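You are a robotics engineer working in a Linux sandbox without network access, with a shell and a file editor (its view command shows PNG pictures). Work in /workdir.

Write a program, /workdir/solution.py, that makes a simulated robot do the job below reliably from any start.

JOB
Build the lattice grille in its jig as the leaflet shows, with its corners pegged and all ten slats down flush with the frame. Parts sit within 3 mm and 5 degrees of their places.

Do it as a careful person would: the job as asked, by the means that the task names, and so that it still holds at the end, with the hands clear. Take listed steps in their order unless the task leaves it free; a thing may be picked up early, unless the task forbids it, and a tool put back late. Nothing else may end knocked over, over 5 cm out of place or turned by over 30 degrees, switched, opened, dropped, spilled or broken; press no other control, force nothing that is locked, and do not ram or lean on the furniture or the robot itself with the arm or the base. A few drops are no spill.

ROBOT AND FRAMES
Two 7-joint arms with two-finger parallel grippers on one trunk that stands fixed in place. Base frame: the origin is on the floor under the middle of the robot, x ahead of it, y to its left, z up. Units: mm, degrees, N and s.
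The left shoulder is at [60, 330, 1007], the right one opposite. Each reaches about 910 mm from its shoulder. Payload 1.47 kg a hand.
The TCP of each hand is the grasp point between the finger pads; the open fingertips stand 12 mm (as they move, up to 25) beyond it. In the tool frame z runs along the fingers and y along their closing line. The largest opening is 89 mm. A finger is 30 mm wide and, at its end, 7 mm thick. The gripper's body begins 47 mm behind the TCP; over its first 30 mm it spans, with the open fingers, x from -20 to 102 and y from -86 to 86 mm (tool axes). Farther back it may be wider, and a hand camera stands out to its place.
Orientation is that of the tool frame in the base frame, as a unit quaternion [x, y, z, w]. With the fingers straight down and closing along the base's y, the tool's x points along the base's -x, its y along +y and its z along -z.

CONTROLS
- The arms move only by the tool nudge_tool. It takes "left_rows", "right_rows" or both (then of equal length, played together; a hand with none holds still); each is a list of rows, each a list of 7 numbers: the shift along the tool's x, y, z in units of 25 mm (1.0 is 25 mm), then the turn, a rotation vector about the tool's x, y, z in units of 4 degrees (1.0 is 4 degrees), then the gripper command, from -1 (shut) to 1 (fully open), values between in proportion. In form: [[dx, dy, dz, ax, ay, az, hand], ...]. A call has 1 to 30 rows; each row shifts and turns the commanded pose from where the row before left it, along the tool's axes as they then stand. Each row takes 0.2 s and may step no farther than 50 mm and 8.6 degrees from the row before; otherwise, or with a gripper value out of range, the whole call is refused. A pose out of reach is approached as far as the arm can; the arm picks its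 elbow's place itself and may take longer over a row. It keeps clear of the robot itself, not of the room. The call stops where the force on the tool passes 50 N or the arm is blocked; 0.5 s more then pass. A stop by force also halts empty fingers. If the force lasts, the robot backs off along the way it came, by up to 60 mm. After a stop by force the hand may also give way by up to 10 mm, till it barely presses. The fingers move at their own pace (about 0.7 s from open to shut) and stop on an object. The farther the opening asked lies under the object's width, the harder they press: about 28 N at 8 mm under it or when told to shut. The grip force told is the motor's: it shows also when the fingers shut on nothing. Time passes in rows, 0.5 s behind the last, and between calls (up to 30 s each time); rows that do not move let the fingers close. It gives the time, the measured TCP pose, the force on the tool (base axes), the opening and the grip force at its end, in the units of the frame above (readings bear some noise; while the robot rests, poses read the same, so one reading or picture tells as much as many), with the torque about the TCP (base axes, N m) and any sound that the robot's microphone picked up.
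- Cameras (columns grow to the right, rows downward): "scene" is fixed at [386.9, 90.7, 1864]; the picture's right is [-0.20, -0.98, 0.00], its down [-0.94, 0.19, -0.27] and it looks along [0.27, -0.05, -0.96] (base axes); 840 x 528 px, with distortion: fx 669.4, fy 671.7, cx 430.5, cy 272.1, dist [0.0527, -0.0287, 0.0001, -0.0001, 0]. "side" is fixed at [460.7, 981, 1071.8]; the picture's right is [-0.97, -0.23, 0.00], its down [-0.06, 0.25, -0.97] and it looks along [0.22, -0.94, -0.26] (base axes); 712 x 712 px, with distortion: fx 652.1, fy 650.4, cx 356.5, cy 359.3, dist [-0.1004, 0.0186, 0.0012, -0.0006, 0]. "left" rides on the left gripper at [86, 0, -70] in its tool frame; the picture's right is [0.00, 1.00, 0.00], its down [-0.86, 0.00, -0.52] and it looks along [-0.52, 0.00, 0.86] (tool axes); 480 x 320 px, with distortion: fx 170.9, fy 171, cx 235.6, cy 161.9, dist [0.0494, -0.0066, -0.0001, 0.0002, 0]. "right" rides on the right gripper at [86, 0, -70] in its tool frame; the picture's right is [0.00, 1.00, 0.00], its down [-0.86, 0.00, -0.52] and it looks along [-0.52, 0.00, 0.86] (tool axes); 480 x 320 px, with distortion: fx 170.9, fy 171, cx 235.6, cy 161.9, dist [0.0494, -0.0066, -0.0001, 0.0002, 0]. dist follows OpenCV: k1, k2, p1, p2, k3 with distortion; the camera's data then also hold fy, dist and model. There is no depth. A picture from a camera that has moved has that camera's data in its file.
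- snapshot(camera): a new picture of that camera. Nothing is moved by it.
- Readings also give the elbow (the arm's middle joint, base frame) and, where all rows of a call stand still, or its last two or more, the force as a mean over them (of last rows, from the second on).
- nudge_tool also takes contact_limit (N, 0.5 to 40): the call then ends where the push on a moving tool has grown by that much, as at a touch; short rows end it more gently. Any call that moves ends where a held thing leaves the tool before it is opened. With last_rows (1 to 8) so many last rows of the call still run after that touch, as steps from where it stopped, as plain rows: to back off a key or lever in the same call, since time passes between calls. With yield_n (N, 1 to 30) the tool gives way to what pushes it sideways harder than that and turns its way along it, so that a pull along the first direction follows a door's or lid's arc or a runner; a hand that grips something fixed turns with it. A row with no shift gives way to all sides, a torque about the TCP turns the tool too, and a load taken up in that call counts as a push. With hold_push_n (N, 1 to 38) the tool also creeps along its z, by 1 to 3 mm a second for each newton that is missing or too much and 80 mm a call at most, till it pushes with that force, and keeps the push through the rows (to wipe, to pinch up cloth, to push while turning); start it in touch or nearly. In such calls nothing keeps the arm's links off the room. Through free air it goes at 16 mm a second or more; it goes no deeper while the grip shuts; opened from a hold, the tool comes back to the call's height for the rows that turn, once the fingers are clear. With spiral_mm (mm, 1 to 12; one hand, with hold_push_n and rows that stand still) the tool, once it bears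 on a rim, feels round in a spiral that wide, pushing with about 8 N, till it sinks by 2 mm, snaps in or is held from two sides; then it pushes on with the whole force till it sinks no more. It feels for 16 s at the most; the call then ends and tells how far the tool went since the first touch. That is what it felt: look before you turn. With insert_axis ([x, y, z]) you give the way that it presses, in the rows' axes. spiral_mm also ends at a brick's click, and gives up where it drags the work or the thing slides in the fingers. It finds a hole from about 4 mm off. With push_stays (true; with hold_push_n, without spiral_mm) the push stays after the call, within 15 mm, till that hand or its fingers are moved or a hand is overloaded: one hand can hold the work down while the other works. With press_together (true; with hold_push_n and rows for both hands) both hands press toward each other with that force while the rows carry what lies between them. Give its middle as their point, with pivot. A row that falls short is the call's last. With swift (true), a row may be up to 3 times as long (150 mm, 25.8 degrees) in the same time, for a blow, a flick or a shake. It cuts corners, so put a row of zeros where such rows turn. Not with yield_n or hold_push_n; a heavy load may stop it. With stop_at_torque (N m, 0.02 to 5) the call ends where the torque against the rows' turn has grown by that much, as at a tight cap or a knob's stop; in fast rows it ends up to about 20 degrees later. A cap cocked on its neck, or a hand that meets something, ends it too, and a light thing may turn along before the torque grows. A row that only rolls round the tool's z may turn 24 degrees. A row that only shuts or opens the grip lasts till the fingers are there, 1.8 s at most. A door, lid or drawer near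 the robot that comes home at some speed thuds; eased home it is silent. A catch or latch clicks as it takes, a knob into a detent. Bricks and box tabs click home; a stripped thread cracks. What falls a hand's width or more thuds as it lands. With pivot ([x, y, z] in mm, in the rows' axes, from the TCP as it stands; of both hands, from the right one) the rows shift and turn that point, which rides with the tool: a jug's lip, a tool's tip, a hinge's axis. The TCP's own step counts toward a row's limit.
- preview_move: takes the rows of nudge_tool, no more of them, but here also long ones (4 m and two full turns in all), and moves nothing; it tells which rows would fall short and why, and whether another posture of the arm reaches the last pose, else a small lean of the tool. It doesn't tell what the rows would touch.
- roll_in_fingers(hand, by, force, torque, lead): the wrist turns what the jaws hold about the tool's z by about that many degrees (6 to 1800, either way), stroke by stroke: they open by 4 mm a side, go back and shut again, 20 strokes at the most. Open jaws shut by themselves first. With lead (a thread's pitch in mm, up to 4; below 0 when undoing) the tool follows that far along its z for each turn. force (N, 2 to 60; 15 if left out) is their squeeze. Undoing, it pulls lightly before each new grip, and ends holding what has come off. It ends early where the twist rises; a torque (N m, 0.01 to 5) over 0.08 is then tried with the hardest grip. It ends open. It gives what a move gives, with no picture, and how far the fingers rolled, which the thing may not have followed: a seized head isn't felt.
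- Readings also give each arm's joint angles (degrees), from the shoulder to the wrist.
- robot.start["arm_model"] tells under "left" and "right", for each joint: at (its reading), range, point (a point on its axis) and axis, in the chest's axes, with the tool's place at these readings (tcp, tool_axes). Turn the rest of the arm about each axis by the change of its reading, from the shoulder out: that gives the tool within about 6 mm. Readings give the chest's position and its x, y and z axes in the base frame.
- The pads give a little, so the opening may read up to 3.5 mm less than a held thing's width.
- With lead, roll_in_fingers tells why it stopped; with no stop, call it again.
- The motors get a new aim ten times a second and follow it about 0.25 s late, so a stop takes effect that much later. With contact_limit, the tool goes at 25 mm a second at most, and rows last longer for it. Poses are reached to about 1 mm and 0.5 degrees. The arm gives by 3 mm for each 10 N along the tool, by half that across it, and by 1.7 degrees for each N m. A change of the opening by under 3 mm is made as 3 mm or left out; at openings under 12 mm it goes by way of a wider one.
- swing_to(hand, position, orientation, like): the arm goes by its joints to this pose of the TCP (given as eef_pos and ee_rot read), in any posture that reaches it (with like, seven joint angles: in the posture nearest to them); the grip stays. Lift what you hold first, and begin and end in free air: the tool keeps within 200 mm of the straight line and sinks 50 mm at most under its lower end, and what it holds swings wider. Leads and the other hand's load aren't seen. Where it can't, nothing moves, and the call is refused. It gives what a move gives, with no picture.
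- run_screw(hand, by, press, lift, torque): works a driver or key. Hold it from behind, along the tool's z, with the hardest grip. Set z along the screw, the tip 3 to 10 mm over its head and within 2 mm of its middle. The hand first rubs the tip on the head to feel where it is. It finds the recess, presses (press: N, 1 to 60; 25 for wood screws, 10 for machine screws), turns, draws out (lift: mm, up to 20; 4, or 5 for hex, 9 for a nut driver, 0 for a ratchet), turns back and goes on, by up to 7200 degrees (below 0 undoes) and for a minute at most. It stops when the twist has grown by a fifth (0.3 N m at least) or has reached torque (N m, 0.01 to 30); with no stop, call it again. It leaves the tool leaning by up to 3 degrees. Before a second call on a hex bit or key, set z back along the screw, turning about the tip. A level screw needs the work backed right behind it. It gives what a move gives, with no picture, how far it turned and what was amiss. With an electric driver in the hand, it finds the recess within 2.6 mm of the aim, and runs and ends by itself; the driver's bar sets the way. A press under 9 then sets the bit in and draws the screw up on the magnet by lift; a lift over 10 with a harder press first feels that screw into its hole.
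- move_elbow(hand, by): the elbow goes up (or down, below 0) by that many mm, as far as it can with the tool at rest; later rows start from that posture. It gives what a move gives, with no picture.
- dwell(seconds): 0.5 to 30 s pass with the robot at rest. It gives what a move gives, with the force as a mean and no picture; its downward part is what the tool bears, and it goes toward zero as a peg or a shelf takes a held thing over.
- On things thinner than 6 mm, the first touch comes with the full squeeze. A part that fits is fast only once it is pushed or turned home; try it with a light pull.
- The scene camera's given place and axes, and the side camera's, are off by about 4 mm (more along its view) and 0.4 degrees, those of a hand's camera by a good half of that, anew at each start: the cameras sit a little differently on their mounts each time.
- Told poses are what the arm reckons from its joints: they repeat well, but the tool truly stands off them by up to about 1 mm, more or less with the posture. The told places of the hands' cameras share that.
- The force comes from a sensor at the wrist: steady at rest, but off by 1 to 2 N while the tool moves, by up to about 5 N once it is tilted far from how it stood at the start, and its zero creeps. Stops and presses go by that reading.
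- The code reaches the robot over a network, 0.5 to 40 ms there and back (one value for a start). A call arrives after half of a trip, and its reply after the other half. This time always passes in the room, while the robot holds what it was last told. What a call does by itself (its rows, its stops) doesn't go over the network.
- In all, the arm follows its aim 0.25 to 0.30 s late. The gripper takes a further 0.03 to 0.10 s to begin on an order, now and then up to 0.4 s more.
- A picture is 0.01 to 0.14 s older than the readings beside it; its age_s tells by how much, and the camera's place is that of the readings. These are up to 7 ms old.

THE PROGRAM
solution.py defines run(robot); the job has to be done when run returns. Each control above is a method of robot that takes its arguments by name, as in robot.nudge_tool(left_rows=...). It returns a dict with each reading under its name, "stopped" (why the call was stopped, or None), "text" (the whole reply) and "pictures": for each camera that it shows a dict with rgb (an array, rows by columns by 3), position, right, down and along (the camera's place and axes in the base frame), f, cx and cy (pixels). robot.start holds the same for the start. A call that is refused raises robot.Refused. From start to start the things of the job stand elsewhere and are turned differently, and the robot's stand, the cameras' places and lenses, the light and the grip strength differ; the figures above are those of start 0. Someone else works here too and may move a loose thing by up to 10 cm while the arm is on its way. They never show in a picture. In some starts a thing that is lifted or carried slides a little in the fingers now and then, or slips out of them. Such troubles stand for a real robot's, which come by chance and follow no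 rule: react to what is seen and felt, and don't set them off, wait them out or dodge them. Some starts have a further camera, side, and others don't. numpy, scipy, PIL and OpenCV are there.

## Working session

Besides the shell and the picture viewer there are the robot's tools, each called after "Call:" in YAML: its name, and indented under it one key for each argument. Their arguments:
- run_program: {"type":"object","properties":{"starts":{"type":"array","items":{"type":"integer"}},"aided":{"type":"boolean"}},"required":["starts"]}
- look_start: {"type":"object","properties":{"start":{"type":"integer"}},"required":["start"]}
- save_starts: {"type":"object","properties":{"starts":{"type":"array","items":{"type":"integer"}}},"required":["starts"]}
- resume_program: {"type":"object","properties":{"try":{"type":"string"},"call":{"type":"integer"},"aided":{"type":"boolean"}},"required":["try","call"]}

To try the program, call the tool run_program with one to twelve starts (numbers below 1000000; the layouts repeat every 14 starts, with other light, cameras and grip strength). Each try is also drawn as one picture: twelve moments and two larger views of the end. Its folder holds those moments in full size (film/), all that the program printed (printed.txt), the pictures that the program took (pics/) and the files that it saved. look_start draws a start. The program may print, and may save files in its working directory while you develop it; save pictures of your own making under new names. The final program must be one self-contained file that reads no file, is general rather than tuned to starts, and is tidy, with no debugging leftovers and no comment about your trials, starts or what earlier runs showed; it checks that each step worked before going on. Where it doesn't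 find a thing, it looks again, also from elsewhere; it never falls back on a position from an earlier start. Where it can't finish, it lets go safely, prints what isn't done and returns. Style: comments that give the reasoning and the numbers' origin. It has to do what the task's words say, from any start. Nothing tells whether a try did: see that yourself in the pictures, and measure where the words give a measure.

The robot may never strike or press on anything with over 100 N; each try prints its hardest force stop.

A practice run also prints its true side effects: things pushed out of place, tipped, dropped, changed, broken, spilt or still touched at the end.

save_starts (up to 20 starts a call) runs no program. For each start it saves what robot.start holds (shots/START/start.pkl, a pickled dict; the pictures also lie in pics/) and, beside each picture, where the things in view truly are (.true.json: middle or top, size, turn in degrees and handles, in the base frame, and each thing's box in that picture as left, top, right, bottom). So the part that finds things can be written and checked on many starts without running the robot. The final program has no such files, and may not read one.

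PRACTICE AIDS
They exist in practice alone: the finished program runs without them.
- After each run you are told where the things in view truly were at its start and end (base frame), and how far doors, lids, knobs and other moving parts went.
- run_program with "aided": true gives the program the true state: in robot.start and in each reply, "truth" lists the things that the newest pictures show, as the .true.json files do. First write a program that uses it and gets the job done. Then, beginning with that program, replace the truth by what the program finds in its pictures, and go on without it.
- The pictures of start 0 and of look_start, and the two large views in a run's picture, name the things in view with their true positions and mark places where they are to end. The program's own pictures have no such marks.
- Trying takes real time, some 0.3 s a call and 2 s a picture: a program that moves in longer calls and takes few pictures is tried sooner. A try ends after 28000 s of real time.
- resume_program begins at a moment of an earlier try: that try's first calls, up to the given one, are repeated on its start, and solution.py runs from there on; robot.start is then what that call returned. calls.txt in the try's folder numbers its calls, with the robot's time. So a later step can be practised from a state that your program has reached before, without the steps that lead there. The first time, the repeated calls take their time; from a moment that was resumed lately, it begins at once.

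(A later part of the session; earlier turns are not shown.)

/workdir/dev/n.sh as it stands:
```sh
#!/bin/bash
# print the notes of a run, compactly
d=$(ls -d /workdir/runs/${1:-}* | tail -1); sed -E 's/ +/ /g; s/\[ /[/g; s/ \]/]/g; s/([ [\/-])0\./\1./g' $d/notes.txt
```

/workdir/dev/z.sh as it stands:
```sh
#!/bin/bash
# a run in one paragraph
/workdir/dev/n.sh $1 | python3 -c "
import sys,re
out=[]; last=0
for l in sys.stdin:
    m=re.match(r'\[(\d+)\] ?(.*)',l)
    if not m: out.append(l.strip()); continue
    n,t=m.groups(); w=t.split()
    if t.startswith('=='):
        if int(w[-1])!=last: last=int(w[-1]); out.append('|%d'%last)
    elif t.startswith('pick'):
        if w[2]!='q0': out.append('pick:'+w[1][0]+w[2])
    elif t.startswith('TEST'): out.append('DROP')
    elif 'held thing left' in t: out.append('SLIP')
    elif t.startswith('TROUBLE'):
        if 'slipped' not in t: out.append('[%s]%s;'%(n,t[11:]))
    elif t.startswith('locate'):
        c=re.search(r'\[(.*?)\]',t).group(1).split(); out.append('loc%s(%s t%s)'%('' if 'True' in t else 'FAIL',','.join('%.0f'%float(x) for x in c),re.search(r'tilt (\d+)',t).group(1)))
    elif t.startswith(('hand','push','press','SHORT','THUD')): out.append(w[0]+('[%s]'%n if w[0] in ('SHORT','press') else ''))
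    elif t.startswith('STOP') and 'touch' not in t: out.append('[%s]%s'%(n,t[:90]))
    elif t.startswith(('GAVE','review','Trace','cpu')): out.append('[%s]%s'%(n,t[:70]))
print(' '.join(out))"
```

Call:
run_program:
  starts: [60,61,62,63,64,65,66,67,68,69,70,71]

```text
start 60: the program ran to its end; ended at 1382 s after 810 calls; force stops 0; side effects: none; picture: runs/034_start60/film.png
truly, at the start (base frame, mm): long frame rail middle [736.0, 212.0, 754.0], turned -1.0 degrees; short frame stile middle [812.0, -329.0, 754.0], turned -93.0 degrees; long frame rail middle [780.0, 288.0, 754.0], turned 12.0 degrees; short frame stile middle [911.0, -221.0, 754.0], turned -95.0 degrees; maple slat middle [556.0, -291.0, 758.0], turned -79.0 degrees; maple slat middle [594.0, -284.0, 758.0], turned -79.0 degrees; maple slat middle [631.0, -277.0, 758.0], turned -79.0 degrees; maple slat middle [668.0, -270.0, 758.0], turned -79.0 degrees; maple slat middle [706.0, -262.0, 758.0], turned -79.0 degrees; maple slat middle [743.0, -255.0, 758.0], turned -79.0 degrees; walnut slat middle [736.0, 479.0, 758.0], turned 8.0 degrees; walnut slat middle [741.0, 441.0, 758.0], turned 8.0 degrees; walnut slat middle [746.0, 404.0, 758.0], turned 8.0 degrees; walnut slat middle [751.0, 366.0, 758.0], turned 8.0 degrees; corner peg middle [562.0, 81.0, 761.0], turned -88.0 degrees; corner peg middle [563.0, 35.0, 761.0], turned -88.0 degrees
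truly, at the end (base frame, mm): long frame rail middle [827.0, 19.0, 763.0], turned 90.0 degrees; short frame stile middle [735.0, 145.0, 763.0], turned 180.0 degrees; long frame rail middle [643.0, 20.0, 763.0], turned -90.0 degrees; short frame stile middle [735.0, -105.0, 763.0], turned 0.0 degrees; maple slat middle [735.0, -63.0, 765.0], turned 180.0 degrees; maple slat middle [735.0, -30.0, 765.0], turned 0.0 degrees; maple slat middle [735.0, 3.0, 765.0], turned 0.0 degrees; maple slat middle [735.0, 37.0, 765.0], turned 180.0 degrees; maple slat middle [735.0, 70.0, 765.0], turned 180.0 degrees; maple slat middle [735.0, 104.0, 765.0], turned 180.0 degrees; walnut slat middle [785.0, 20.0, 765.0], turned -90.0 degrees; walnut slat middle [751.0, 20.0, 765.0], turned -90.0 degrees; walnut slat middle [718.0, 20.0, 765.0], turned -90.0 degrees; walnut slat middle [685.0, 20.0, 765.0], turned -90.0 degrees; corner peg middle [643.0, 145.0, 771.0], turned -163.0 degrees; corner peg middle [643.0, -105.0, 771.0], turned 179.0 degrees
Setback: the rail is not where it was.
Setback: the maple slat has slipped out of the fingers.
Setback: the walnut slat has slipped out of the fingers.
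Setback: the walnut slat has slipped out of the fingers.
The grille is built: frame pegged, all ten slats flush.

start 61: the program ran to its end; ended at 1370 s after 813 calls; force stops 0; side effects: none; picture: runs/034_start61/film.png
truly, at the start (base frame, mm): long frame rail middle [673.0, 220.0, 754.0], turned -6.0 degrees; short frame stile middle [802.0, -318.0, 754.0], turned -79.0 degrees; long frame rail middle [695.0, 284.0, 754.0], turned -2.0 degrees; short frame stile middle [923.0, -288.0, 754.0], turned -78.0 degrees; maple slat middle [538.0, -257.0, 758.0], turned -88.0 degrees; maple slat middle [576.0, -256.0, 758.0], turned -88.0 degrees; maple slat middle [614.0, -255.0, 758.0], turned -88.0 degrees; maple slat middle [652.0, -254.0, 758.0], turned -88.0 degrees; maple slat middle [690.0, -253.0, 758.0], turned -88.0 degrees; maple slat middle [728.0, -252.0, 758.0], turned -88.0 degrees; walnut slat middle [644.0, 460.0, 758.0], turned 5.0 degrees; walnut slat middle [648.0, 422.0, 758.0], turned 5.0 degrees; walnut slat middle [651.0, 385.0, 758.0], turned 5.0 degrees; walnut slat middle [655.0, 347.0, 758.0], turned 5.0 degrees; corner peg middle [564.0, 28.0, 761.0], turned -99.0 degrees; corner peg middle [557.0, -17.0, 761.0], turned -99.0 degrees
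truly, at the end (base frame, mm): long frame rail middle [643.0, 20.0, 763.0], turned -90.0 degrees; short frame stile middle [735.0, 145.0, 763.0], turned 180.0 degrees; long frame rail middle [827.0, 20.0, 763.0], turned 90.0 degrees; short frame stile middle [734.0, -105.0, 763.0], turned 0.0 degrees; maple slat middle [734.0, -64.0, 765.0], turned -180.0 degrees; maple slat middle [734.0, -31.0, 765.0], turned -180.0 degrees; maple slat middle [734.0, 3.0, 765.0], turned 0.0 degrees; maple slat middle [734.0, 36.0, 765.0], turned 180.0 degrees; maple slat middle [734.0, 70.0, 765.0], turned -180.0 degrees; maple slat middle [734.0, 103.0, 765.0], turned 0.0 degrees; walnut slat middle [785.0, 19.0, 765.0], turned -90.0 degrees; walnut slat middle [751.0, 20.0, 765.0], turned 90.0 degrees; walnut slat middle [718.0, 19.0, 765.0], turned -90.0 degrees; walnut slat middle [684.0, 20.0, 765.0], turned 90.0 degrees; corner peg middle [643.0, 145.0, 771.0], turned 175.0 degrees; corner peg middle [643.0, -105.0, 771.0], turned -180.0 degrees
Setback: the rail is not where it was.
Setback: the walnut slat has slipped out of the fingers.
Setback: the walnut slat has slipped out of the fingers.
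Setback: the walnut slat has slipped out of the fingers.
The grille is built: frame pegged, all ten slats flush.

start 62: the program ran to its end; ended at 1065 s after 681 calls; force stops 0; side effects: none; picture: runs/034_start62/film.png
truly, at the start (base frame, mm): long frame rail middle [711.0, 219.0, 754.0], turned -2.0 degrees; short frame stile middle [823.0, -298.0, 754.0], turned -91.0 degrees; long frame rail middle [715.0, 267.0, 754.0], turned -1.0 degrees; short frame stile middle [884.0, -247.0, 754.0], turned -93.0 degrees; maple slat middle [563.0, -263.0, 758.0], turned -98.0 degrees; maple slat middle [600.0, -268.0, 758.0], turned -98.0 degrees; maple slat middle [638.0, -274.0, 758.0], turned -98.0 degrees; maple slat middle [676.0, -279.0, 758.0], turned -98.0 degrees; maple slat middle [713.0, -284.0, 758.0], turned -98.0 degrees; maple slat middle [751.0, -289.0, 758.0], turned -98.0 degrees; walnut slat middle [717.0, 448.0, 758.0], turned 11.0 degrees; walnut slat middle [724.0, 411.0, 758.0], turned 11.0 degrees; walnut slat middle [731.0, 374.0, 758.0], turned 11.0 degrees; walnut slat middle [739.0, 337.0, 758.0], turned 11.0 degrees; corner peg middle [561.0, 62.0, 761.0], turned -91.0 degrees; corner peg middle [560.0, 16.0, 761.0], turned -91.0 degrees
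truly, at the end (base frame, mm): long frame rail middle [826.0, 20.0, 763.0], turned 90.0 degrees; short frame stile middle [734.0, 145.0, 763.0], turned 180.0 degrees; long frame rail middle [643.0, 20.0, 763.0], turned -90.0 degrees; short frame stile middle [734.0, -106.0, 763.0], turned 0.0 degrees; maple slat middle [734.0, -63.0, 765.0], turned 180.0 degrees; maple slat middle [734.0, -30.0, 765.0], turned 0.0 degrees; maple slat middle [734.0, 4.0, 765.0], turned 180.0 degrees; maple slat middle [734.0, 37.0, 765.0], turned 180.0 degrees; maple slat middle [734.0, 70.0, 765.0], turned 180.0 degrees; maple slat middle [734.0, 104.0, 765.0], turned 180.0 degrees; walnut slat middle [784.0, 20.0, 765.0], turned -90.0 degrees; walnut slat middle [751.0, 20.0, 765.0], turned -90.0 degrees; walnut slat middle [717.0, 20.0, 765.0], turned -90.0 degrees; walnut slat middle [684.0, 20.0, 765.0], turned -90.0 degrees; corner peg middle [643.0, 145.0, 771.0], turned 179.0 degrees; corner peg middle [643.0, -105.0, 771.0], turned 180.0 degrees
The grille is built: frame pegged, all ten slats flush.

start 63: the program ran to its end; ended at 1042 s after 663 calls; force stops 0; side effects: none; picture: runs/034_start63/film.png
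truly, at the start (base frame, mm): long frame rail middle [758.0, 222.0, 754.0], turned -2.0 degrees; short frame stile middle [795.0, -257.0, 754.0], turned -90.0 degrees; long frame rail middle [724.0, 271.0, 754.0], turned 0.0 degrees; short frame stile middle [862.0, -299.0, 754.0], turned -78.0 degrees; maple slat middle [558.0, -287.0, 758.0], turned -91.0 degrees; maple slat middle [596.0, -288.0, 758.0], turned -91.0 degrees; maple slat middle [634.0, -288.0, 758.0], turned -91.0 degrees; maple slat middle [672.0, -289.0, 758.0], turned -91.0 degrees; maple slat middle [710.0, -290.0, 758.0], turned -91.0 degrees; maple slat middle [748.0, -290.0, 758.0], turned -91.0 degrees; walnut slat middle [685.0, 477.0, 758.0], turned 24.0 degrees; walnut slat middle [701.0, 443.0, 758.0], turned 24.0 degrees; walnut slat middle [717.0, 408.0, 758.0], turned 24.0 degrees; walnut slat middle [732.0, 374.0, 758.0], turned 24.0 degrees; corner peg middle [549.0, 120.0, 761.0], turned -79.0 degrees; corner peg middle [557.0, 75.0, 761.0], turned -79.0 degrees
truly, at the end (base frame, mm): long frame rail middle [826.0, 20.0, 763.0], turned 90.0 degrees; short frame stile middle [734.0, 145.0, 763.0], turned -180.0 degrees; long frame rail middle [643.0, 20.0, 763.0], turned -90.0 degrees; short frame stile middle [734.0, -105.0, 763.0], turned 0.0 degrees; maple slat middle [735.0, -64.0, 765.0], turned 180.0 degrees; maple slat middle [735.0, -30.0, 765.0], turned 0.0 degrees; maple slat middle [735.0, 3.0, 765.0], turned 0.0 degrees; maple slat middle [734.0, 36.0, 765.0], turned 180.0 degrees; maple slat middle [734.0, 70.0, 765.0], turned 180.0 degrees; maple slat middle [734.0, 103.0, 765.0], turned 180.0 degrees; walnut slat middle [785.0, 20.0, 765.0], turned -90.0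 degrees; walnut slat middle [751.0, 20.0, 765.0], turned -90.0 degrees; walnut slat middle [718.0, 20.0, 765.0], turned -90.0 degrees; walnut slat middle [684.0, 20.0, 765.0], turned 90.0 degrees; corner peg middle [643.0, 145.0, 771.0], turned 180.0 degrees; corner peg middle [643.0, -105.0, 771.0], turned -179.0 degrees
Setback: the stile has slipped out of the fingers.
The grille is built: frame pegged, all ten slats flush.

start 64: the program ran to its end; ended at 1018 s after 478 calls; force stops 0; side effects: none; picture: runs/034_start64/film.png
truly, at the start (base frame, mm): long frame rail middle [702.0, 221.0, 754.0], turned 4.0 degrees; short frame stile middle [798.0, -304.0, 754.0], turned -86.0 degrees; long frame rail middle [705.0, 276.0, 754.0], turned -1.0 degrees; short frame stile middle [861.0, -291.0, 754.0], turned -92.0 degrees; maple slat middle [549.0, -257.0, 758.0], turned -103.0 degrees; maple slat middle [586.0, -265.0, 758.0], turned -103.0 degrees; maple slat middle [623.0, -274.0, 758.0], turned -103.0 degrees; maple slat middle [660.0, -283.0, 758.0], turned -103.0 degrees; maple slat middle [697.0, -292.0, 758.0], turned -103.0 degrees; maple slat middle [734.0, -301.0, 758.0], turned -103.0 degrees; walnut slat middle [688.0, 457.0, 758.0], turned 18.0 degrees; walnut slat middle [700.0, 421.0, 758.0], turned 18.0 degrees; walnut slat middle [712.0, 385.0, 758.0], turned 18.0 degrees; walnut slat middle [724.0, 349.0, 758.0], turned 18.0 degrees; corner peg middle [564.0, 31.0, 761.0], turned -93.0 degrees; corner peg middle [561.0, -15.0, 761.0], turned -93.0 degrees
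truly, at the end (base frame, mm): long frame rail middle [826.0, 20.0, 763.0], turned 90.0 degrees; short frame stile middle [858.0, -300.0, 754.0], turned -91.0 degrees; long frame rail middle [644.0, 19.0, 763.0], turned -90.0 degrees; short frame stile middle [882.0, -291.0, 754.0], turned -91.0 degrees; maple slat middle [549.0, -257.0, 758.0], turned -103.0 degrees; maple slat middle [586.0, -265.0, 758.0], turned -103.0 degrees; maple slat middle [623.0, -274.0, 758.0], turned -103.0 degrees; maple slat middle [660.0, -283.0, 758.0], turned -103.0 degrees; maple slat middle [697.0, -292.0, 758.0], turned -103.0 degrees; maple slat middle [734.0, -301.0, 758.0], turned -103.0 degrees; walnut slat middle [688.0, 457.0, 758.0], turned 18.0 degrees; walnut slat middle [700.0, 421.0, 758.0], turned 18.0 degrees; walnut slat middle [712.0, 385.0, 758.0], turned 18.0 degrees; walnut slat middle [724.0, 349.0, 758.0], turned 18.0 degrees; corner peg middle [564.0, 31.0, 761.0], turned -93.0 degrees; corner peg middle [561.0, -15.0, 761.0], turned -93.0 degrees
Setback: the stile has slipped out of the fingers.
Not finished: a stile lies where no hand can get at it.
Not built in: 2 x stile.
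Not built in: 4 x peg.
Not built in: 6 x maple slat.
Not built in: 4 x walnut slat.

start 65: the program ran to its end; ended at 1191 s after 736 calls; force stops 0; side effects: none; picture: runs/034_start65/film.png
truly, at the start (base frame, mm): long frame rail middle [682.0, 224.0, 754.0], turned 4.0 degrees; short frame stile middle [811.0, -299.0, 754.0], turned -86.0 degrees; long frame rail middle [719.0, 283.0, 754.0], turned 1.0 degrees; short frame stile middle [900.0, -301.0, 754.0], turned -89.0 degrees; maple slat middle [559.0, -311.0, 758.0], turned -88.0 degrees; maple slat middle [597.0, -310.0, 758.0], turned -88.0 degrees; maple slat middle [635.0, -308.0, 758.0], turned -88.0 degrees; maple slat middle [673.0, -307.0, 758.0], turned -88.0 degrees; maple slat middle [711.0, -305.0, 758.0], turned -88.0 degrees; maple slat middle [749.0, -304.0, 758.0], turned -88.0 degrees; walnut slat middle [669.0, 449.0, 758.0], turned 5.0 degrees; walnut slat middle [672.0, 411.0, 758.0], turned 5.0 degrees; walnut slat middle [675.0, 374.0, 758.0], turned 5.0 degrees; walnut slat middle [679.0, 336.0, 758.0], turned 5.0 degrees; corner peg middle [551.0, 47.0, 761.0], turned -85.0 degrees; corner peg middle [554.0, 1.0, 761.0], turned -85.0 degrees
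truly, at the end (base frame, mm): long frame rail middle [827.0, 19.0, 763.0], turned 90.0 degrees; short frame stile middle [734.0, 145.0, 763.0], turned 180.0 degrees; long frame rail middle [643.0, 20.0, 763.0], turned -90.0 degrees; short frame stile middle [734.0, -105.0, 763.0], turned 0.0 degrees; maple slat middle [734.0, -64.0, 765.0], turned 180.0 degrees; maple slat middle [734.0, -31.0, 765.0], turned 0.0 degrees; maple slat middle [734.0, 3.0, 765.0], turned 180.0 degrees; maple slat middle [734.0, 36.0, 765.0], turned 180.0 degrees; maple slat middle [734.0, 70.0, 765.0], turned 180.0 degrees; maple slat middle [734.0, 103.0, 765.0], turned 180.0 degrees; walnut slat middle [784.0, 19.0, 765.0], turned -90.0 degrees; walnut slat middle [751.0, 20.0, 765.0], turned -90.0 degrees; walnut slat middle [718.0, 20.0, 765.0], turned -90.0 degrees; walnut slat middle [684.0, 20.0, 765.0], turned -90.0 degrees; corner peg middle [643.0, 145.0, 771.0], turned -179.0 degrees; corner peg middle [643.0, -105.0, 771.0], turned -179.0 degrees
Setback: the stile has slipped out of the fingers.
The grille is built: frame pegged, all ten slats flush.

start 66: the program ran to its end; ended at 979 s after 637 calls; force stops 0; side effects: none; picture: runs/034_start66/film.png
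truly, at the start (base frame, mm): long frame rail middle [726.0, 207.0, 754.0], turned 0.0 degrees; short frame stile middle [797.0, -272.0, 754.0], turned -91.0 degrees; long frame rail middle [747.0, 262.0, 754.0], turned 0.0 degrees; short frame stile middle [855.0, -257.0, 754.0], turned -81.0 degrees; maple slat middle [550.0, -286.0, 758.0], turned -82.0 degrees; maple slat middle [588.0, -281.0, 758.0], turned -82.0 degrees; maple slat middle [626.0, -276.0, 758.0], turned -82.0 degrees; maple slat middle [663.0, -271.0, 758.0], turned -82.0 degrees; maple slat middle [701.0, -265.0, 758.0], turned -82.0 degrees; maple slat middle [739.0, -260.0, 758.0], turned -82.0 degrees; walnut slat middle [699.0, 466.0, 758.0], turned -9.0 degrees; walnut slat middle [693.0, 429.0, 758.0], turned -9.0 degrees; walnut slat middle [687.0, 391.0, 758.0], turned -9.0 degrees; walnut slat middle [681.0, 354.0, 758.0], turned -9.0 degrees; corner peg middle [566.0, 21.0, 761.0], turned -87.0 degrees; corner peg middle [568.0, -25.0, 761.0], turned -87.0 degrees
truly, at the end (base frame, mm): long frame rail middle [643.0, 20.0, 763.0], turned -90.0 degrees; short frame stile middle [734.0, 145.0, 763.0], turned -180.0 degrees; long frame rail middle [827.0, 20.0, 763.0], turned 90.0 degrees; short frame stile middle [734.0, -106.0, 763.0], turned 0.0 degrees; maple slat middle [735.0, -64.0, 765.0], turned -180.0 degrees; maple slat middle [735.0, -31.0, 765.0], turned 0.0 degrees; maple slat middle [735.0, 3.0, 765.0], turned 0.0 degrees; maple slat middle [735.0, 36.0, 765.0], turned -180.0 degrees; maple slat middle [734.0, 70.0, 765.0], turned -180.0 degrees; maple slat middle [734.0, 103.0, 765.0], turned 0.0 degrees; walnut slat middle [685.0, 19.0, 765.0], turned -90.0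 degrees; walnut slat middle [718.0, 20.0, 765.0], turned -90.0 degrees; walnut slat middle [751.0, 20.0, 765.0], turned -90.0 degrees; walnut slat middle [785.0, 19.0, 765.0], turned -90.0 degrees; corner peg middle [643.0, 145.0, 771.0], turned -179.0 degrees; corner peg middle [643.0, -106.0, 771.0], turned 179.0 degrees
The grille is built: frame pegged, all ten slats flush.

start 67: the program ran to its end; ended at 1145 s after 715 calls; force stops 0; side effects: none; picture: runs/034_start67/film.png
truly, at the start (base frame, mm): long frame rail middle [717.0, 221.0, 754.0], turned -6.0 degrees; short frame stile middle [806.0, -259.0, 754.0], turned -90.0 degrees; long frame rail middle [737.0, 285.0, 754.0], turned 0.0 degrees; short frame stile middle [867.0, -298.0, 754.0], turned -96.0 degrees; maple slat middle [563.0, -252.0, 758.0], turned -94.0 degrees; maple slat middle [601.0, -255.0, 758.0], turned -94.0 degrees; maple slat middle [639.0, -257.0, 758.0], turned -94.0 degrees; maple slat middle [677.0, -260.0, 758.0], turned -94.0 degrees; maple slat middle [715.0, -263.0, 758.0], turned -94.0 degrees; maple slat middle [753.0, -265.0, 758.0], turned -94.0 degrees; walnut slat middle [723.0, 453.0, 758.0], turned -9.0 degrees; walnut slat middle [718.0, 416.0, 758.0], turned -9.0 degrees; walnut slat middle [712.0, 378.0, 758.0], turned -9.0 degrees; walnut slat middle [706.0, 341.0, 758.0], turned -9.0 degrees; corner peg middle [551.0, 150.0, 761.0], turned -90.0 degrees; corner peg middle [551.0, 104.0, 761.0], turned -90.0 degrees
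truly, at the end (base frame, mm): long frame rail middle [826.0, 20.0, 763.0], turned 90.0 degrees; short frame stile middle [735.0, 145.0, 763.0], turned -180.0 degrees; long frame rail middle [643.0, 20.0, 763.0], turned -90.0 degrees; short frame stile middle [734.0, -105.0, 763.0], turned 0.0 degrees; maple slat middle [734.0, -64.0, 765.0], turned -180.0 degrees; maple slat middle [734.0, -30.0, 765.0], turned 0.0 degrees; maple slat middle [735.0, 3.0, 765.0], turned 180.0 degrees; maple slat middle [735.0, 36.0, 765.0], turned 180.0 degrees; maple slat middle [735.0, 70.0, 765.0], turned 180.0 degrees; maple slat middle [735.0, 103.0, 765.0], turned 180.0 degrees; walnut slat middle [685.0, 20.0, 765.0], turned -90.0 degrees; walnut slat middle [718.0, 20.0, 765.0], turned -90.0 degrees; walnut slat middle [751.0, 20.0, 765.0], turned -90.0 degrees; walnut slat middle [785.0, 20.0, 765.0], turned -90.0 degrees; corner peg middle [643.0, 145.0, 771.0], turned 179.0 degrees; corner peg middle [643.0, -105.0, 771.0], turned -178.0 degrees
Setback: the rail is not where it was.
The grille is built: frame pegged, all ten slats flush.

start 68: the program ran to its end; ended at 1058 s after 672 calls; force stops 0; side effects: none; picture: runs/034_start68/film.png
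truly, at the start (base frame, mm): long frame rail middle [660.0, 229.0, 754.0], turned 2.0 degrees; short frame stile middle [796.0, -278.0, 754.0], turned -90.0 degrees; long frame rail middle [708.0, 291.0, 754.0], turned 2.0 degrees; short frame stile middle [899.0, -290.0, 754.0], turned -70.0 degrees; maple slat middle [558.0, -268.0, 758.0], turned -86.0 degrees; maple slat middle [596.0, -266.0, 758.0], turned -86.0 degrees; maple slat middle [634.0, -263.0, 758.0], turned -86.0 degrees; maple slat middle [672.0, -261.0, 758.0], turned -86.0 degrees; maple slat middle [710.0, -259.0, 758.0], turned -86.0 degrees; maple slat middle [748.0, -256.0, 758.0], turned -86.0 degrees; walnut slat middle [743.0, 481.0, 758.0], turned -18.0 degrees; walnut slat middle [731.0, 445.0, 758.0], turned -18.0 degrees; walnut slat middle [720.0, 409.0, 758.0], turned -18.0 degrees; walnut slat middle [708.0, 373.0, 758.0], turned -18.0 degrees; corner peg middle [563.0, 0.0, 761.0], turned -91.0 degrees; corner peg middle [562.0, -46.0, 761.0], turned -91.0 degrees
truly, at the end (base frame, mm): long frame rail middle [643.0, 20.0, 763.0], turned -90.0 degrees; short frame stile middle [734.0, 145.0, 763.0], turned 180.0 degrees; long frame rail middle [827.0, 20.0, 763.0], turned 90.0 degrees; short frame stile middle [735.0, -105.0, 763.0], turned 0.0 degrees; maple slat middle [735.0, -63.0, 765.0], turned 180.0 degrees; maple slat middle [735.0, -30.0, 765.0], turned 180.0 degrees; maple slat middle [735.0, 4.0, 765.0], turned 0.0 degrees; maple slat middle [734.0, 37.0, 765.0], turned 180.0 degrees; maple slat middle [734.0, 70.0, 765.0], turned 180.0 degrees; maple slat middle [734.0, 104.0, 765.0], turned 180.0 degrees; walnut slat middle [685.0, 20.0, 765.0], turned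 -90.0 degrees; walnut slat middle [718.0, 20.0, 765.0], turned -90.0 degrees; walnut slat middle [751.0, 20.0, 765.0], turned -90.0 degrees; walnut slat middle [785.0, 20.0, 765.0], turned -90.0 degrees; corner peg middle [643.0, 145.0, 771.0], turned 180.0 degrees; corner peg middle [643.0, -105.0, 771.0], turned 178.0 degrees
The grille is built: frame pegged, all ten slats flush.

start 69: the program ran to its end; ended at 1244 s after 751 calls; force stops 0; side effects: none; picture: runs/034_start69/film.png
truly, at the start (base frame, mm): long frame rail middle [691.0, 217.0, 754.0], turned -2.0 degrees; short frame stile middle [800.0, -310.0, 754.0], turned -84.0 degrees; long frame rail middle [707.0, 281.0, 754.0], turned 3.0 degrees; short frame stile middle [894.0, -320.0, 754.0], turned -65.0 degrees; maple slat middle [547.0, -316.0, 758.0], turned -86.0 degrees; maple slat middle [585.0, -313.0, 758.0], turned -86.0 degrees; maple slat middle [623.0, -310.0, 758.0], turned -86.0 degrees; maple slat middle [661.0, -308.0, 758.0], turned -86.0 degrees; maple slat middle [699.0, -305.0, 758.0], turned -86.0 degrees; maple slat middle [737.0, -303.0, 758.0], turned -86.0 degrees; walnut slat middle [718.0, 460.0, 758.0], turned -11.0 degrees; walnut slat middle [711.0, 423.0, 758.0], turned -11.0 degrees; walnut slat middle [703.0, 386.0, 758.0], turned -11.0 degrees; walnut slat middle [696.0, 349.0, 758.0], turned -11.0 degrees; corner peg middle [572.0, 90.0, 761.0], turned -102.0 degrees; corner peg middle [563.0, 45.0, 761.0], turned -102.0 degrees
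truly, at the end (base frame, mm): long frame rail middle [643.0, 20.0, 763.0], turned -90.0 degrees; short frame stile middle [735.0, 145.0, 763.0], turned 180.0 degrees; long frame rail middle [827.0, 20.0, 763.0], turned 90.0 degrees; short frame stile middle [735.0, -105.0, 763.0], turned 0.0 degrees; maple slat middle [735.0, -64.0, 765.0], turned 180.0 degrees; maple slat middle [735.0, -30.0, 765.0], turned 180.0 degrees; maple slat middle [735.0, 3.0, 765.0], turned 0.0 degrees; maple slat middle [735.0, 37.0, 765.0], turned 180.0 degrees; maple slat middle [735.0, 70.0, 765.0], turned 180.0 degrees; maple slat middle [735.0, 103.0, 765.0], turned 0.0 degrees; walnut slat middle [684.0, 20.0, 765.0], turned -90.0 degrees; walnut slat middle [718.0, 20.0, 765.0], turned -90.0 degrees; walnut slat middle [751.0, 20.0, 765.0], turned -90.0 degrees; walnut slat middle [785.0, 20.0, 765.0], turned -90.0 degrees; corner peg middle [643.0, 145.0, 771.0], turned -179.0 degrees; corner peg middle [643.0, -105.0, 771.0], turned 179.0 degrees
Setback: the rail has slipped out of the fingers.
Setback: the rail is not where it was.
Setback: the walnut slat has slipped out of the fingers.
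The grille is built: frame pegged, all ten slats flush.

start 70: the program ran to its end; ended at 1150 s after 703 calls; force stops 0; side effects: none; picture: runs/034_start70/film.png
truly, at the start (base frame, mm): long frame rail middle [684.0, 205.0, 754.0], turned 2.0 degrees; short frame stile middle [800.0, -324.0, 754.0], turned -95.0 degrees; long frame rail middle [676.0, 285.0, 754.0], turned -14.0 degrees; short frame stile middle [888.0, -194.0, 754.0], turned -102.0 degrees; maple slat middle [541.0, -259.0, 758.0], turned -86.0 degrees; maple slat middle [579.0, -256.0, 758.0], turned -86.0 degrees; maple slat middle [617.0, -254.0, 758.0], turned -86.0 degrees; maple slat middle [655.0, -251.0, 758.0], turned -86.0 degrees; maple slat middle [692.0, -248.0, 758.0], turned -86.0 degrees; maple slat middle [730.0, -246.0, 758.0], turned -86.0 degrees; walnut slat middle [689.0, 482.0, 758.0], turned 6.0 degrees; walnut slat middle [694.0, 444.0, 758.0], turned 6.0 degrees; walnut slat middle [698.0, 406.0, 758.0], turned 6.0 degrees; walnut slat middle [702.0, 369.0, 758.0], turned 6.0 degrees; corner peg middle [578.0, 40.0, 761.0], turned -93.0 degrees; corner peg middle [576.0, -6.0, 761.0], turned -93.0 degrees
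truly, at the end (base frame, mm): long frame rail middle [643.0, 20.0, 763.0], turned -90.0 degrees; short frame stile middle [734.0, 145.0, 763.0], turned -180.0 degrees; long frame rail middle [827.0, 20.0, 763.0], turned 90.0 degrees; short frame stile middle [735.0, -105.0, 763.0], turned 0.0 degrees; maple slat middle [735.0, -64.0, 765.0], turned -180.0 degrees; maple slat middle [735.0, -31.0, 765.0], turned 0.0 degrees; maple slat middle [735.0, 3.0, 765.0], turned 0.0 degrees; maple slat middle [735.0, 36.0, 765.0], turned -180.0 degrees; maple slat middle [735.0, 70.0, 765.0], turned -180.0 degrees; maple slat middle [735.0, 103.0, 765.0], turned 0.0 degrees; walnut slat middle [785.0, 20.0, 765.0], turned -90.0 degrees; walnut slat middle [751.0, 20.0, 765.0], turned -90.0 degrees; walnut slat middle [718.0, 20.0, 765.0], turned -90.0 degrees; walnut slat middle [685.0, 20.0, 765.0], turned -90.0 degrees; corner peg middle [643.0, 145.0, 771.0], turned -178.0 degrees; corner peg middle [644.0, -106.0, 771.0], turned 180.0 degrees
Setback: the rail is not where it was.
The grille is built: frame pegged, all ten slats flush.

start 71: the program ran to its end; ended at 1040 s after 672 calls; force stops 0; side effects: none; picture: runs/034_start71/film.png
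truly, at the start (base frame, mm): long frame rail middle [721.0, 210.0, 754.0], turned 3.0 degrees; short frame stile middle [807.0, -330.0, 754.0], turned -93.0 degrees; long frame rail middle [705.0, 273.0, 754.0], turned 2.0 degrees; short frame stile middle [876.0, -303.0, 754.0], turned -89.0 degrees; maple slat middle [540.0, -243.0, 758.0], turned -93.0 degrees; maple slat middle [578.0, -245.0, 758.0], turned -93.0 degrees; maple slat middle [616.0, -247.0, 758.0], turned -93.0 degrees; maple slat middle [654.0, -250.0, 758.0], turned -93.0 degrees; maple slat middle [691.0, -252.0, 758.0], turned -93.0 degrees; maple slat middle [729.0, -254.0, 758.0], turned -93.0 degrees; walnut slat middle [751.0, 467.0, 758.0], turned 7.0 degrees; walnut slat middle [755.0, 429.0, 758.0], turned 7.0 degrees; walnut slat middle [760.0, 391.0, 758.0], turned 7.0 degrees; walnut slat middle [764.0, 353.0, 758.0], turned 7.0 degrees; corner peg middle [538.0, 32.0, 761.0], turned -81.0 degrees; corner peg middle [545.0, -13.0, 761.0], turned -81.0 degrees
truly, at the end (base frame, mm): long frame rail middle [643.0, 20.0, 763.0], turned -90.0 degrees; short frame stile middle [735.0, 144.0, 763.0], turned 180.0 degrees; long frame rail middle [827.0, 19.0, 763.0], turned 90.0 degrees; short frame stile middle [734.0, -106.0, 763.0], turned 0.0 degrees; maple slat middle [734.0, -64.0, 765.0], turned 180.0 degrees; maple slat middle [734.0, -31.0, 765.0], turned 0.0 degrees; maple slat middle [734.0, 3.0, 765.0], turned 0.0 degrees; maple slat middle [735.0, 36.0, 765.0], turned 180.0 degrees; maple slat middle [735.0, 69.0, 765.0], turned 180.0 degrees; maple slat middle [735.0, 103.0, 765.0], turned 180.0 degrees; walnut slat middle [785.0, 19.0, 765.0], turned -90.0 degrees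; walnut slat middle [751.0, 19.0, 765.0], turned -90.0 degrees; walnut slat middle [718.0, 19.0, 765.0], turned -90.0 degrees; walnut slat middle [684.0, 19.0, 765.0], turned -90.0 degrees; corner peg middle [644.0, 145.0, 771.0], turned -180.0 degrees; corner peg middle [643.0, -106.0, 771.0], turned -177.0 degrees
The grille is built: frame pegged, all ten slats flush.
```

```bash
cd /workdir/dev; for s in 60 61 62 63 64 65 66 67 68 69 70 71; do echo -n "$s: "; ./z.sh 034_start$s | sed -E 's/(\|[0-9]+ )+(\|[0-9]+)/\2/g'; done; ./n.sh 034_start64 | awk -F'[][]' '$2>=120' | grep "pick\|push\|locate\|STOP\|TROUB\|review" | cut -c1-78 | head -44
```

```text
60: [68] rail is not where it was; loc(649,200,754 t0) |3 push loc(860,-219,755 t1) |8 SLIP loc(739,-175,780 t9) |14 SLIP locFAIL(684,17,755 t130) locFAIL(789,21,752 t90) loc(750,367,758 t0) SLIP locFAIL(679,18,754 t145) loc(749,367,758 t0) |15 press[720] |17 [810]cpu 150 time 1382.0
61: |1 [100] rail is not where it was; loc(756,220,753 t0) |3 push loc(871,-302,753 t1) |16 SLIP loc(680,245,743 t90) pick:lq1 hand |17 SLIP locFAIL(782,17,749 t132) loc(689,341,766 t1) SLIP loc(679,333,757 t98) pick:lq1 hand SHORT[782] [813]cpu 142 time 1370.3
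62: |3 push loc(859,-245,754 t2) |17 [681]cpu 106 time 1064.8
63: |3 SLIP loc(810,-219,755 t0) |17 [663]cpu 100 time 1041.5
64: |2 SLIP [134]review: lost stile [859.13 -291.77 753.87] locFAIL(872,-290,760 t113) locFAIL(864,-301,760 t169) locFAIL(860,-300,754 t172) locFAIL(859,-299,740 t10) locFAIL(864,-300,757 t146) locFAIL(865,-300,752 t160) locFAIL(857,-299,739 t2) locFAIL(856,-300,757 t161) loc(853,-299,739 t3) [226]review: lost stile [853.35 -299. 739.26] locFAIL(872,-290,753 t2) locFAIL(865,-300,752 t163) loc(876,-290,753 t2) loc(852,-299,753 t180) push loc(852,-299,753 t180) push loc(853,-299,753 t180) push loc(853,-299,754 t180) push loc(854,-299,754 t180) push loc(854,-299,753 t180) push loc(854,-299,753 t179) push loc(855,-299,753 t180) push loc(855,-299,753 t180) push loc(856,-299,753 t180) push loc(856,-299,753 t180) [476]tile lies where no hand can get at it; [476]GAVE UP a stile lies where no hand can get at it  [478]cpu 249 time 1018.5
65: |3 push loc(850,-301,754 t1) SLIP loc(863,-299,753 t1) push loc(857,-300,754 t2) push loc(852,-300,754 t1) |17 [736]cpu 126 time 1191.3
66: |17 [637]cpu 92 time 979.3
67: [55] rail is not where it was; loc(629,240,753 t0) |3 push loc(859,-295,753 t0) |17 SHORT[715] [715]cpu 117 time 1145.2
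68: |3 push loc(873,-298,753 t1) |15 press[583] |17 [672]cpu 103 time 1058.2
69: SLIP loc(706,284,753 t0) |1 [124] rail is not where it was; loc(777,250,753 t0) |17 SHORT[671] SLIP locFAIL(737,20,754 t66) locFAIL(782,25,753 t123) loc(695,349,758 t0) [751]cpu 127 time 1244.0
70: |1 [98] rail is not where it was; loc(759,237,753 t0) |3 push loc(881,-194,753 t0) |17 [703]cpu 112 time 1149.9
71: |3 push loc(860,-302,753 t0) |17 [672]cpu 104 time 1039.8
[120] pick right q0 s0 t-1 p35 r-9 d18 9.0
[131] STOP row 5 (right hand): the held thing left the tool; the commanded pos
[131] TROUBLE the stile has slipped out of the fingers
[134] review: lost stile [859.13 -291.77 753.87]
[144] locate stile False [872.11 -290. 759.64] yaw 89 tilt 113 [[1.07, .39, .3
[153] locate stile False [864.5 -300.52 760.04] yaw -98 tilt 169 [[1.21, .18, 
[162] locate stile False [859.88 -299.51 753.9] yaw -96 tilt 172 [[1.05, .34, 
[179] locate stile False [859.04 -299.18 739.75] yaw -94 tilt 10 [[1.09, .27, 
[188] locate stile False [864.39 -300.19 756.98] yaw -98 tilt 146 [[.99, .15, 
[196] locate stile False [865.26 -299.69 752.28] yaw 81 tilt 160 [[1.23, .2, .
[205] locate stile False [857.18 -299.39 738.95] yaw -94 tilt 2 [[1.09, .19, .
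[214] locate stile False [856.03 -299.84 756.56] yaw -91 tilt 161 [[1.12, .44,
[223] locate stile True [853.35 -299. 739.26] yaw 89 tilt 3 [[1.15, .54, .69],
[226] review: lost stile [853.35 -299. 739.26]
[236] locate stile False [872.1 -290.13 753.12] yaw 86 tilt 2 [[1.11, .36, .21
[245] locate stile False [864.8 -300.35 752.02] yaw 81 tilt 163 [[1.21, .18, .
[254] locate stile True [876.25 -290.33 753.05] yaw -91 tilt 2 [[.99, .62, .84
[267] locate stile True [852.27 -298.89 753.49] yaw -91 tilt 180 [[.94, .98, .
[267] push right [-15. .25 .] lean 20 20
[273] STOP row 6 ( touch
[288] locate stile True [852.46 -298.86 753.42] yaw -91 tilt 180 [[.96, .98, .
[288] push right [-15. .24 .] lean 20 20
[295] STOP row 6 ( touch
[310] locate stile True [853.01 -298.81 753.25] yaw 89 tilt 180 [[.94, .98, .9
[310] push right [-25. .39 .] lean 22 22
[316] STOP row 6 ( touch
[332] locate stile True [853.17 -298.84 753.6] yaw 89 tilt 180 [[.93, .98, .96
[332] push right [-25. .38 .] lean 22 22
[338] STOP row 5 ( touch
[352] locate stile True [853.74 -299.17 753.54] yaw 89 tilt 180 [[.93, .97, .9
[352] push right [-25. .37 .] lean 22 22
[358] STOP row 5 ( touch
[373] locate stile True [853.86 -298.67 753.21] yaw -91 tilt 180 [[.86, .98, .
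[373] push right [-25. .36 .] lean 20 20
[379] STOP row 5 ( touch
[393] locate stile True [854.36 -299.4 753.32] yaw 89 tilt 179 [[.93, .98, .95
[393] push right [-25. .34 .] lean 20 20
[400] STOP row 6 ( touch
[414] locate stile True [854.69 -299.05 753.34] yaw 89 tilt 180 [[.91, .95, .9
[414] push right [-25. .37 .] lean 20 20
[420] STOP row 5 ( touch
[435] locate stile True [855.27 -298.9 753.16] yaw 89 tilt 180 [[.88, .98, .96
[435] push right [-25. .36 .] lean 22 22
[441] STOP row 6 ( touch
```

```bash
cd /workdir/dev; sed -n '/def locate/,/suspect = /p' src/70_job.py; ls /workdir/runs/034_start64 | grep cp | tr '\n' ' '; cat replay.py; ./n.sh 034_start64 | grep "^\[144\]" | cut -c60-260; python mont.py out/a.png 3 0.42 $(./n.sh 034_start64 | grep "^\[144\]" | grep -o "#[0-9]*" | tail -3 | tr -d '#' | xargs printf "/workdir/runs/034_start64/seen/%03d.jpg ")
```

```text
    def locate(self):
        """Find one of the lost parts again; the longest, as a stile's shape fits into a rail's."""
        def clues(views, earlier=None):
            return [Clues(view, self.world).weigh(part.shape, earlier) for view in views]

        # A fallen bar or slat may stick up like a seesaw on the frame.
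        self.keep_over(TRAVEL_HEIGHT + 35 * any(part.shape is not PEG for part in self.lost))
        overviews = self.views_of_bench()
        scene = next(overviews)
        self.review(scene)
        part = max(self.lost, key=lambda part: part.length)
        wide = clues([scene], self.first_sight)
        for attempt in range(10):
            if attempt == 3:
                wide += clues(overviews)
            # The scene camera has two votes: it alone knows how the bench looked at first.
            guess(wide[:1] + wide, part)
            suspect = Thing(part.shape, part.pose)
cp120.pkl cp131.pkl cp223.pkl cp254.pkl cp267.pkl cp275.pkl cp288.pkl cp297.pkl cp310.pkl cp318.pkl cp332.pkl cp340.pkl cp352.pkl cp360.pkl cp373.pkl cp381.pkl cp393.pkl cp402.pkl cp414.pkl cp422.pkl cp435.pkl cp443.pkl cp455.pkl cp46.pkl cp463.pkl cp476.pkl cp60.pkl cp89.pkl """replay.py run [NAME=value ...]: the present code on the logged replies of a run"""
import sys,glob,os,pickle,shutil
d=sorted(glob.glob('/workdir/runs/%s*'%sys.argv[1]))[-1]
for _f in sorted(glob.glob('/workdir/dev/src/[1-9]*.py'))+['/workdir/dev/devkit.py']: exec(compile(''.join('\n' if '#FINAL' in l else l for l in open(_f)),_f,'exec'))
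for l in open(d+'/solution.py'):
    if l.startswith(('RESUME=','UPTO=')): exec(l)
for a in sys.argv[2:]: exec(a if '=' in a else open(a).read())
class End(BaseException): pass
class Replay:
    Refused=KeyError
    def __init__(s): s.L=pickle.load(open(d+'/log.pkl','rb')); s.start=s.L[0][2]; s.i=0
    def __getattr__(s,n):
        def call(**k):
            key=lambda n,k:(n,k.get('camera'),'left_rows' in k,'contact_limit' in k)
            if s.i+1>=len(s.L): raise End
            if key(n,k)!=key(*s.L[s.i+1][:2]):
                if n=='nudge_tool' and key(n,k)==key(*s.L[s.i][:2]): return s.L[s.i][2]
                if key(*s.L[s.i][:2])==key(*s.L[s.i+1][:2]): s.i+=1; return call(**k)
                print('diverged at',s.i+1,key(n,k),key(*s.L[s.i+1][:2])); raise End
            s.i+=1; return s.L[s.i][2]
        return call
shutil.rmtree('/workdir/runs/000_replay',ignore_errors=True); os.makedirs('/workdir/runs/000_replay'); os.chdir('/workdir/runs/000_replay')
try: run(Spy(Replay()))
except End: pass

113 [[1.07, .39, .34], [1.03, .22, .44]] #26 319/.36/.40 #27 321/.41/.23 #28 385/.36/.61 #29 355/.37/.41 
```

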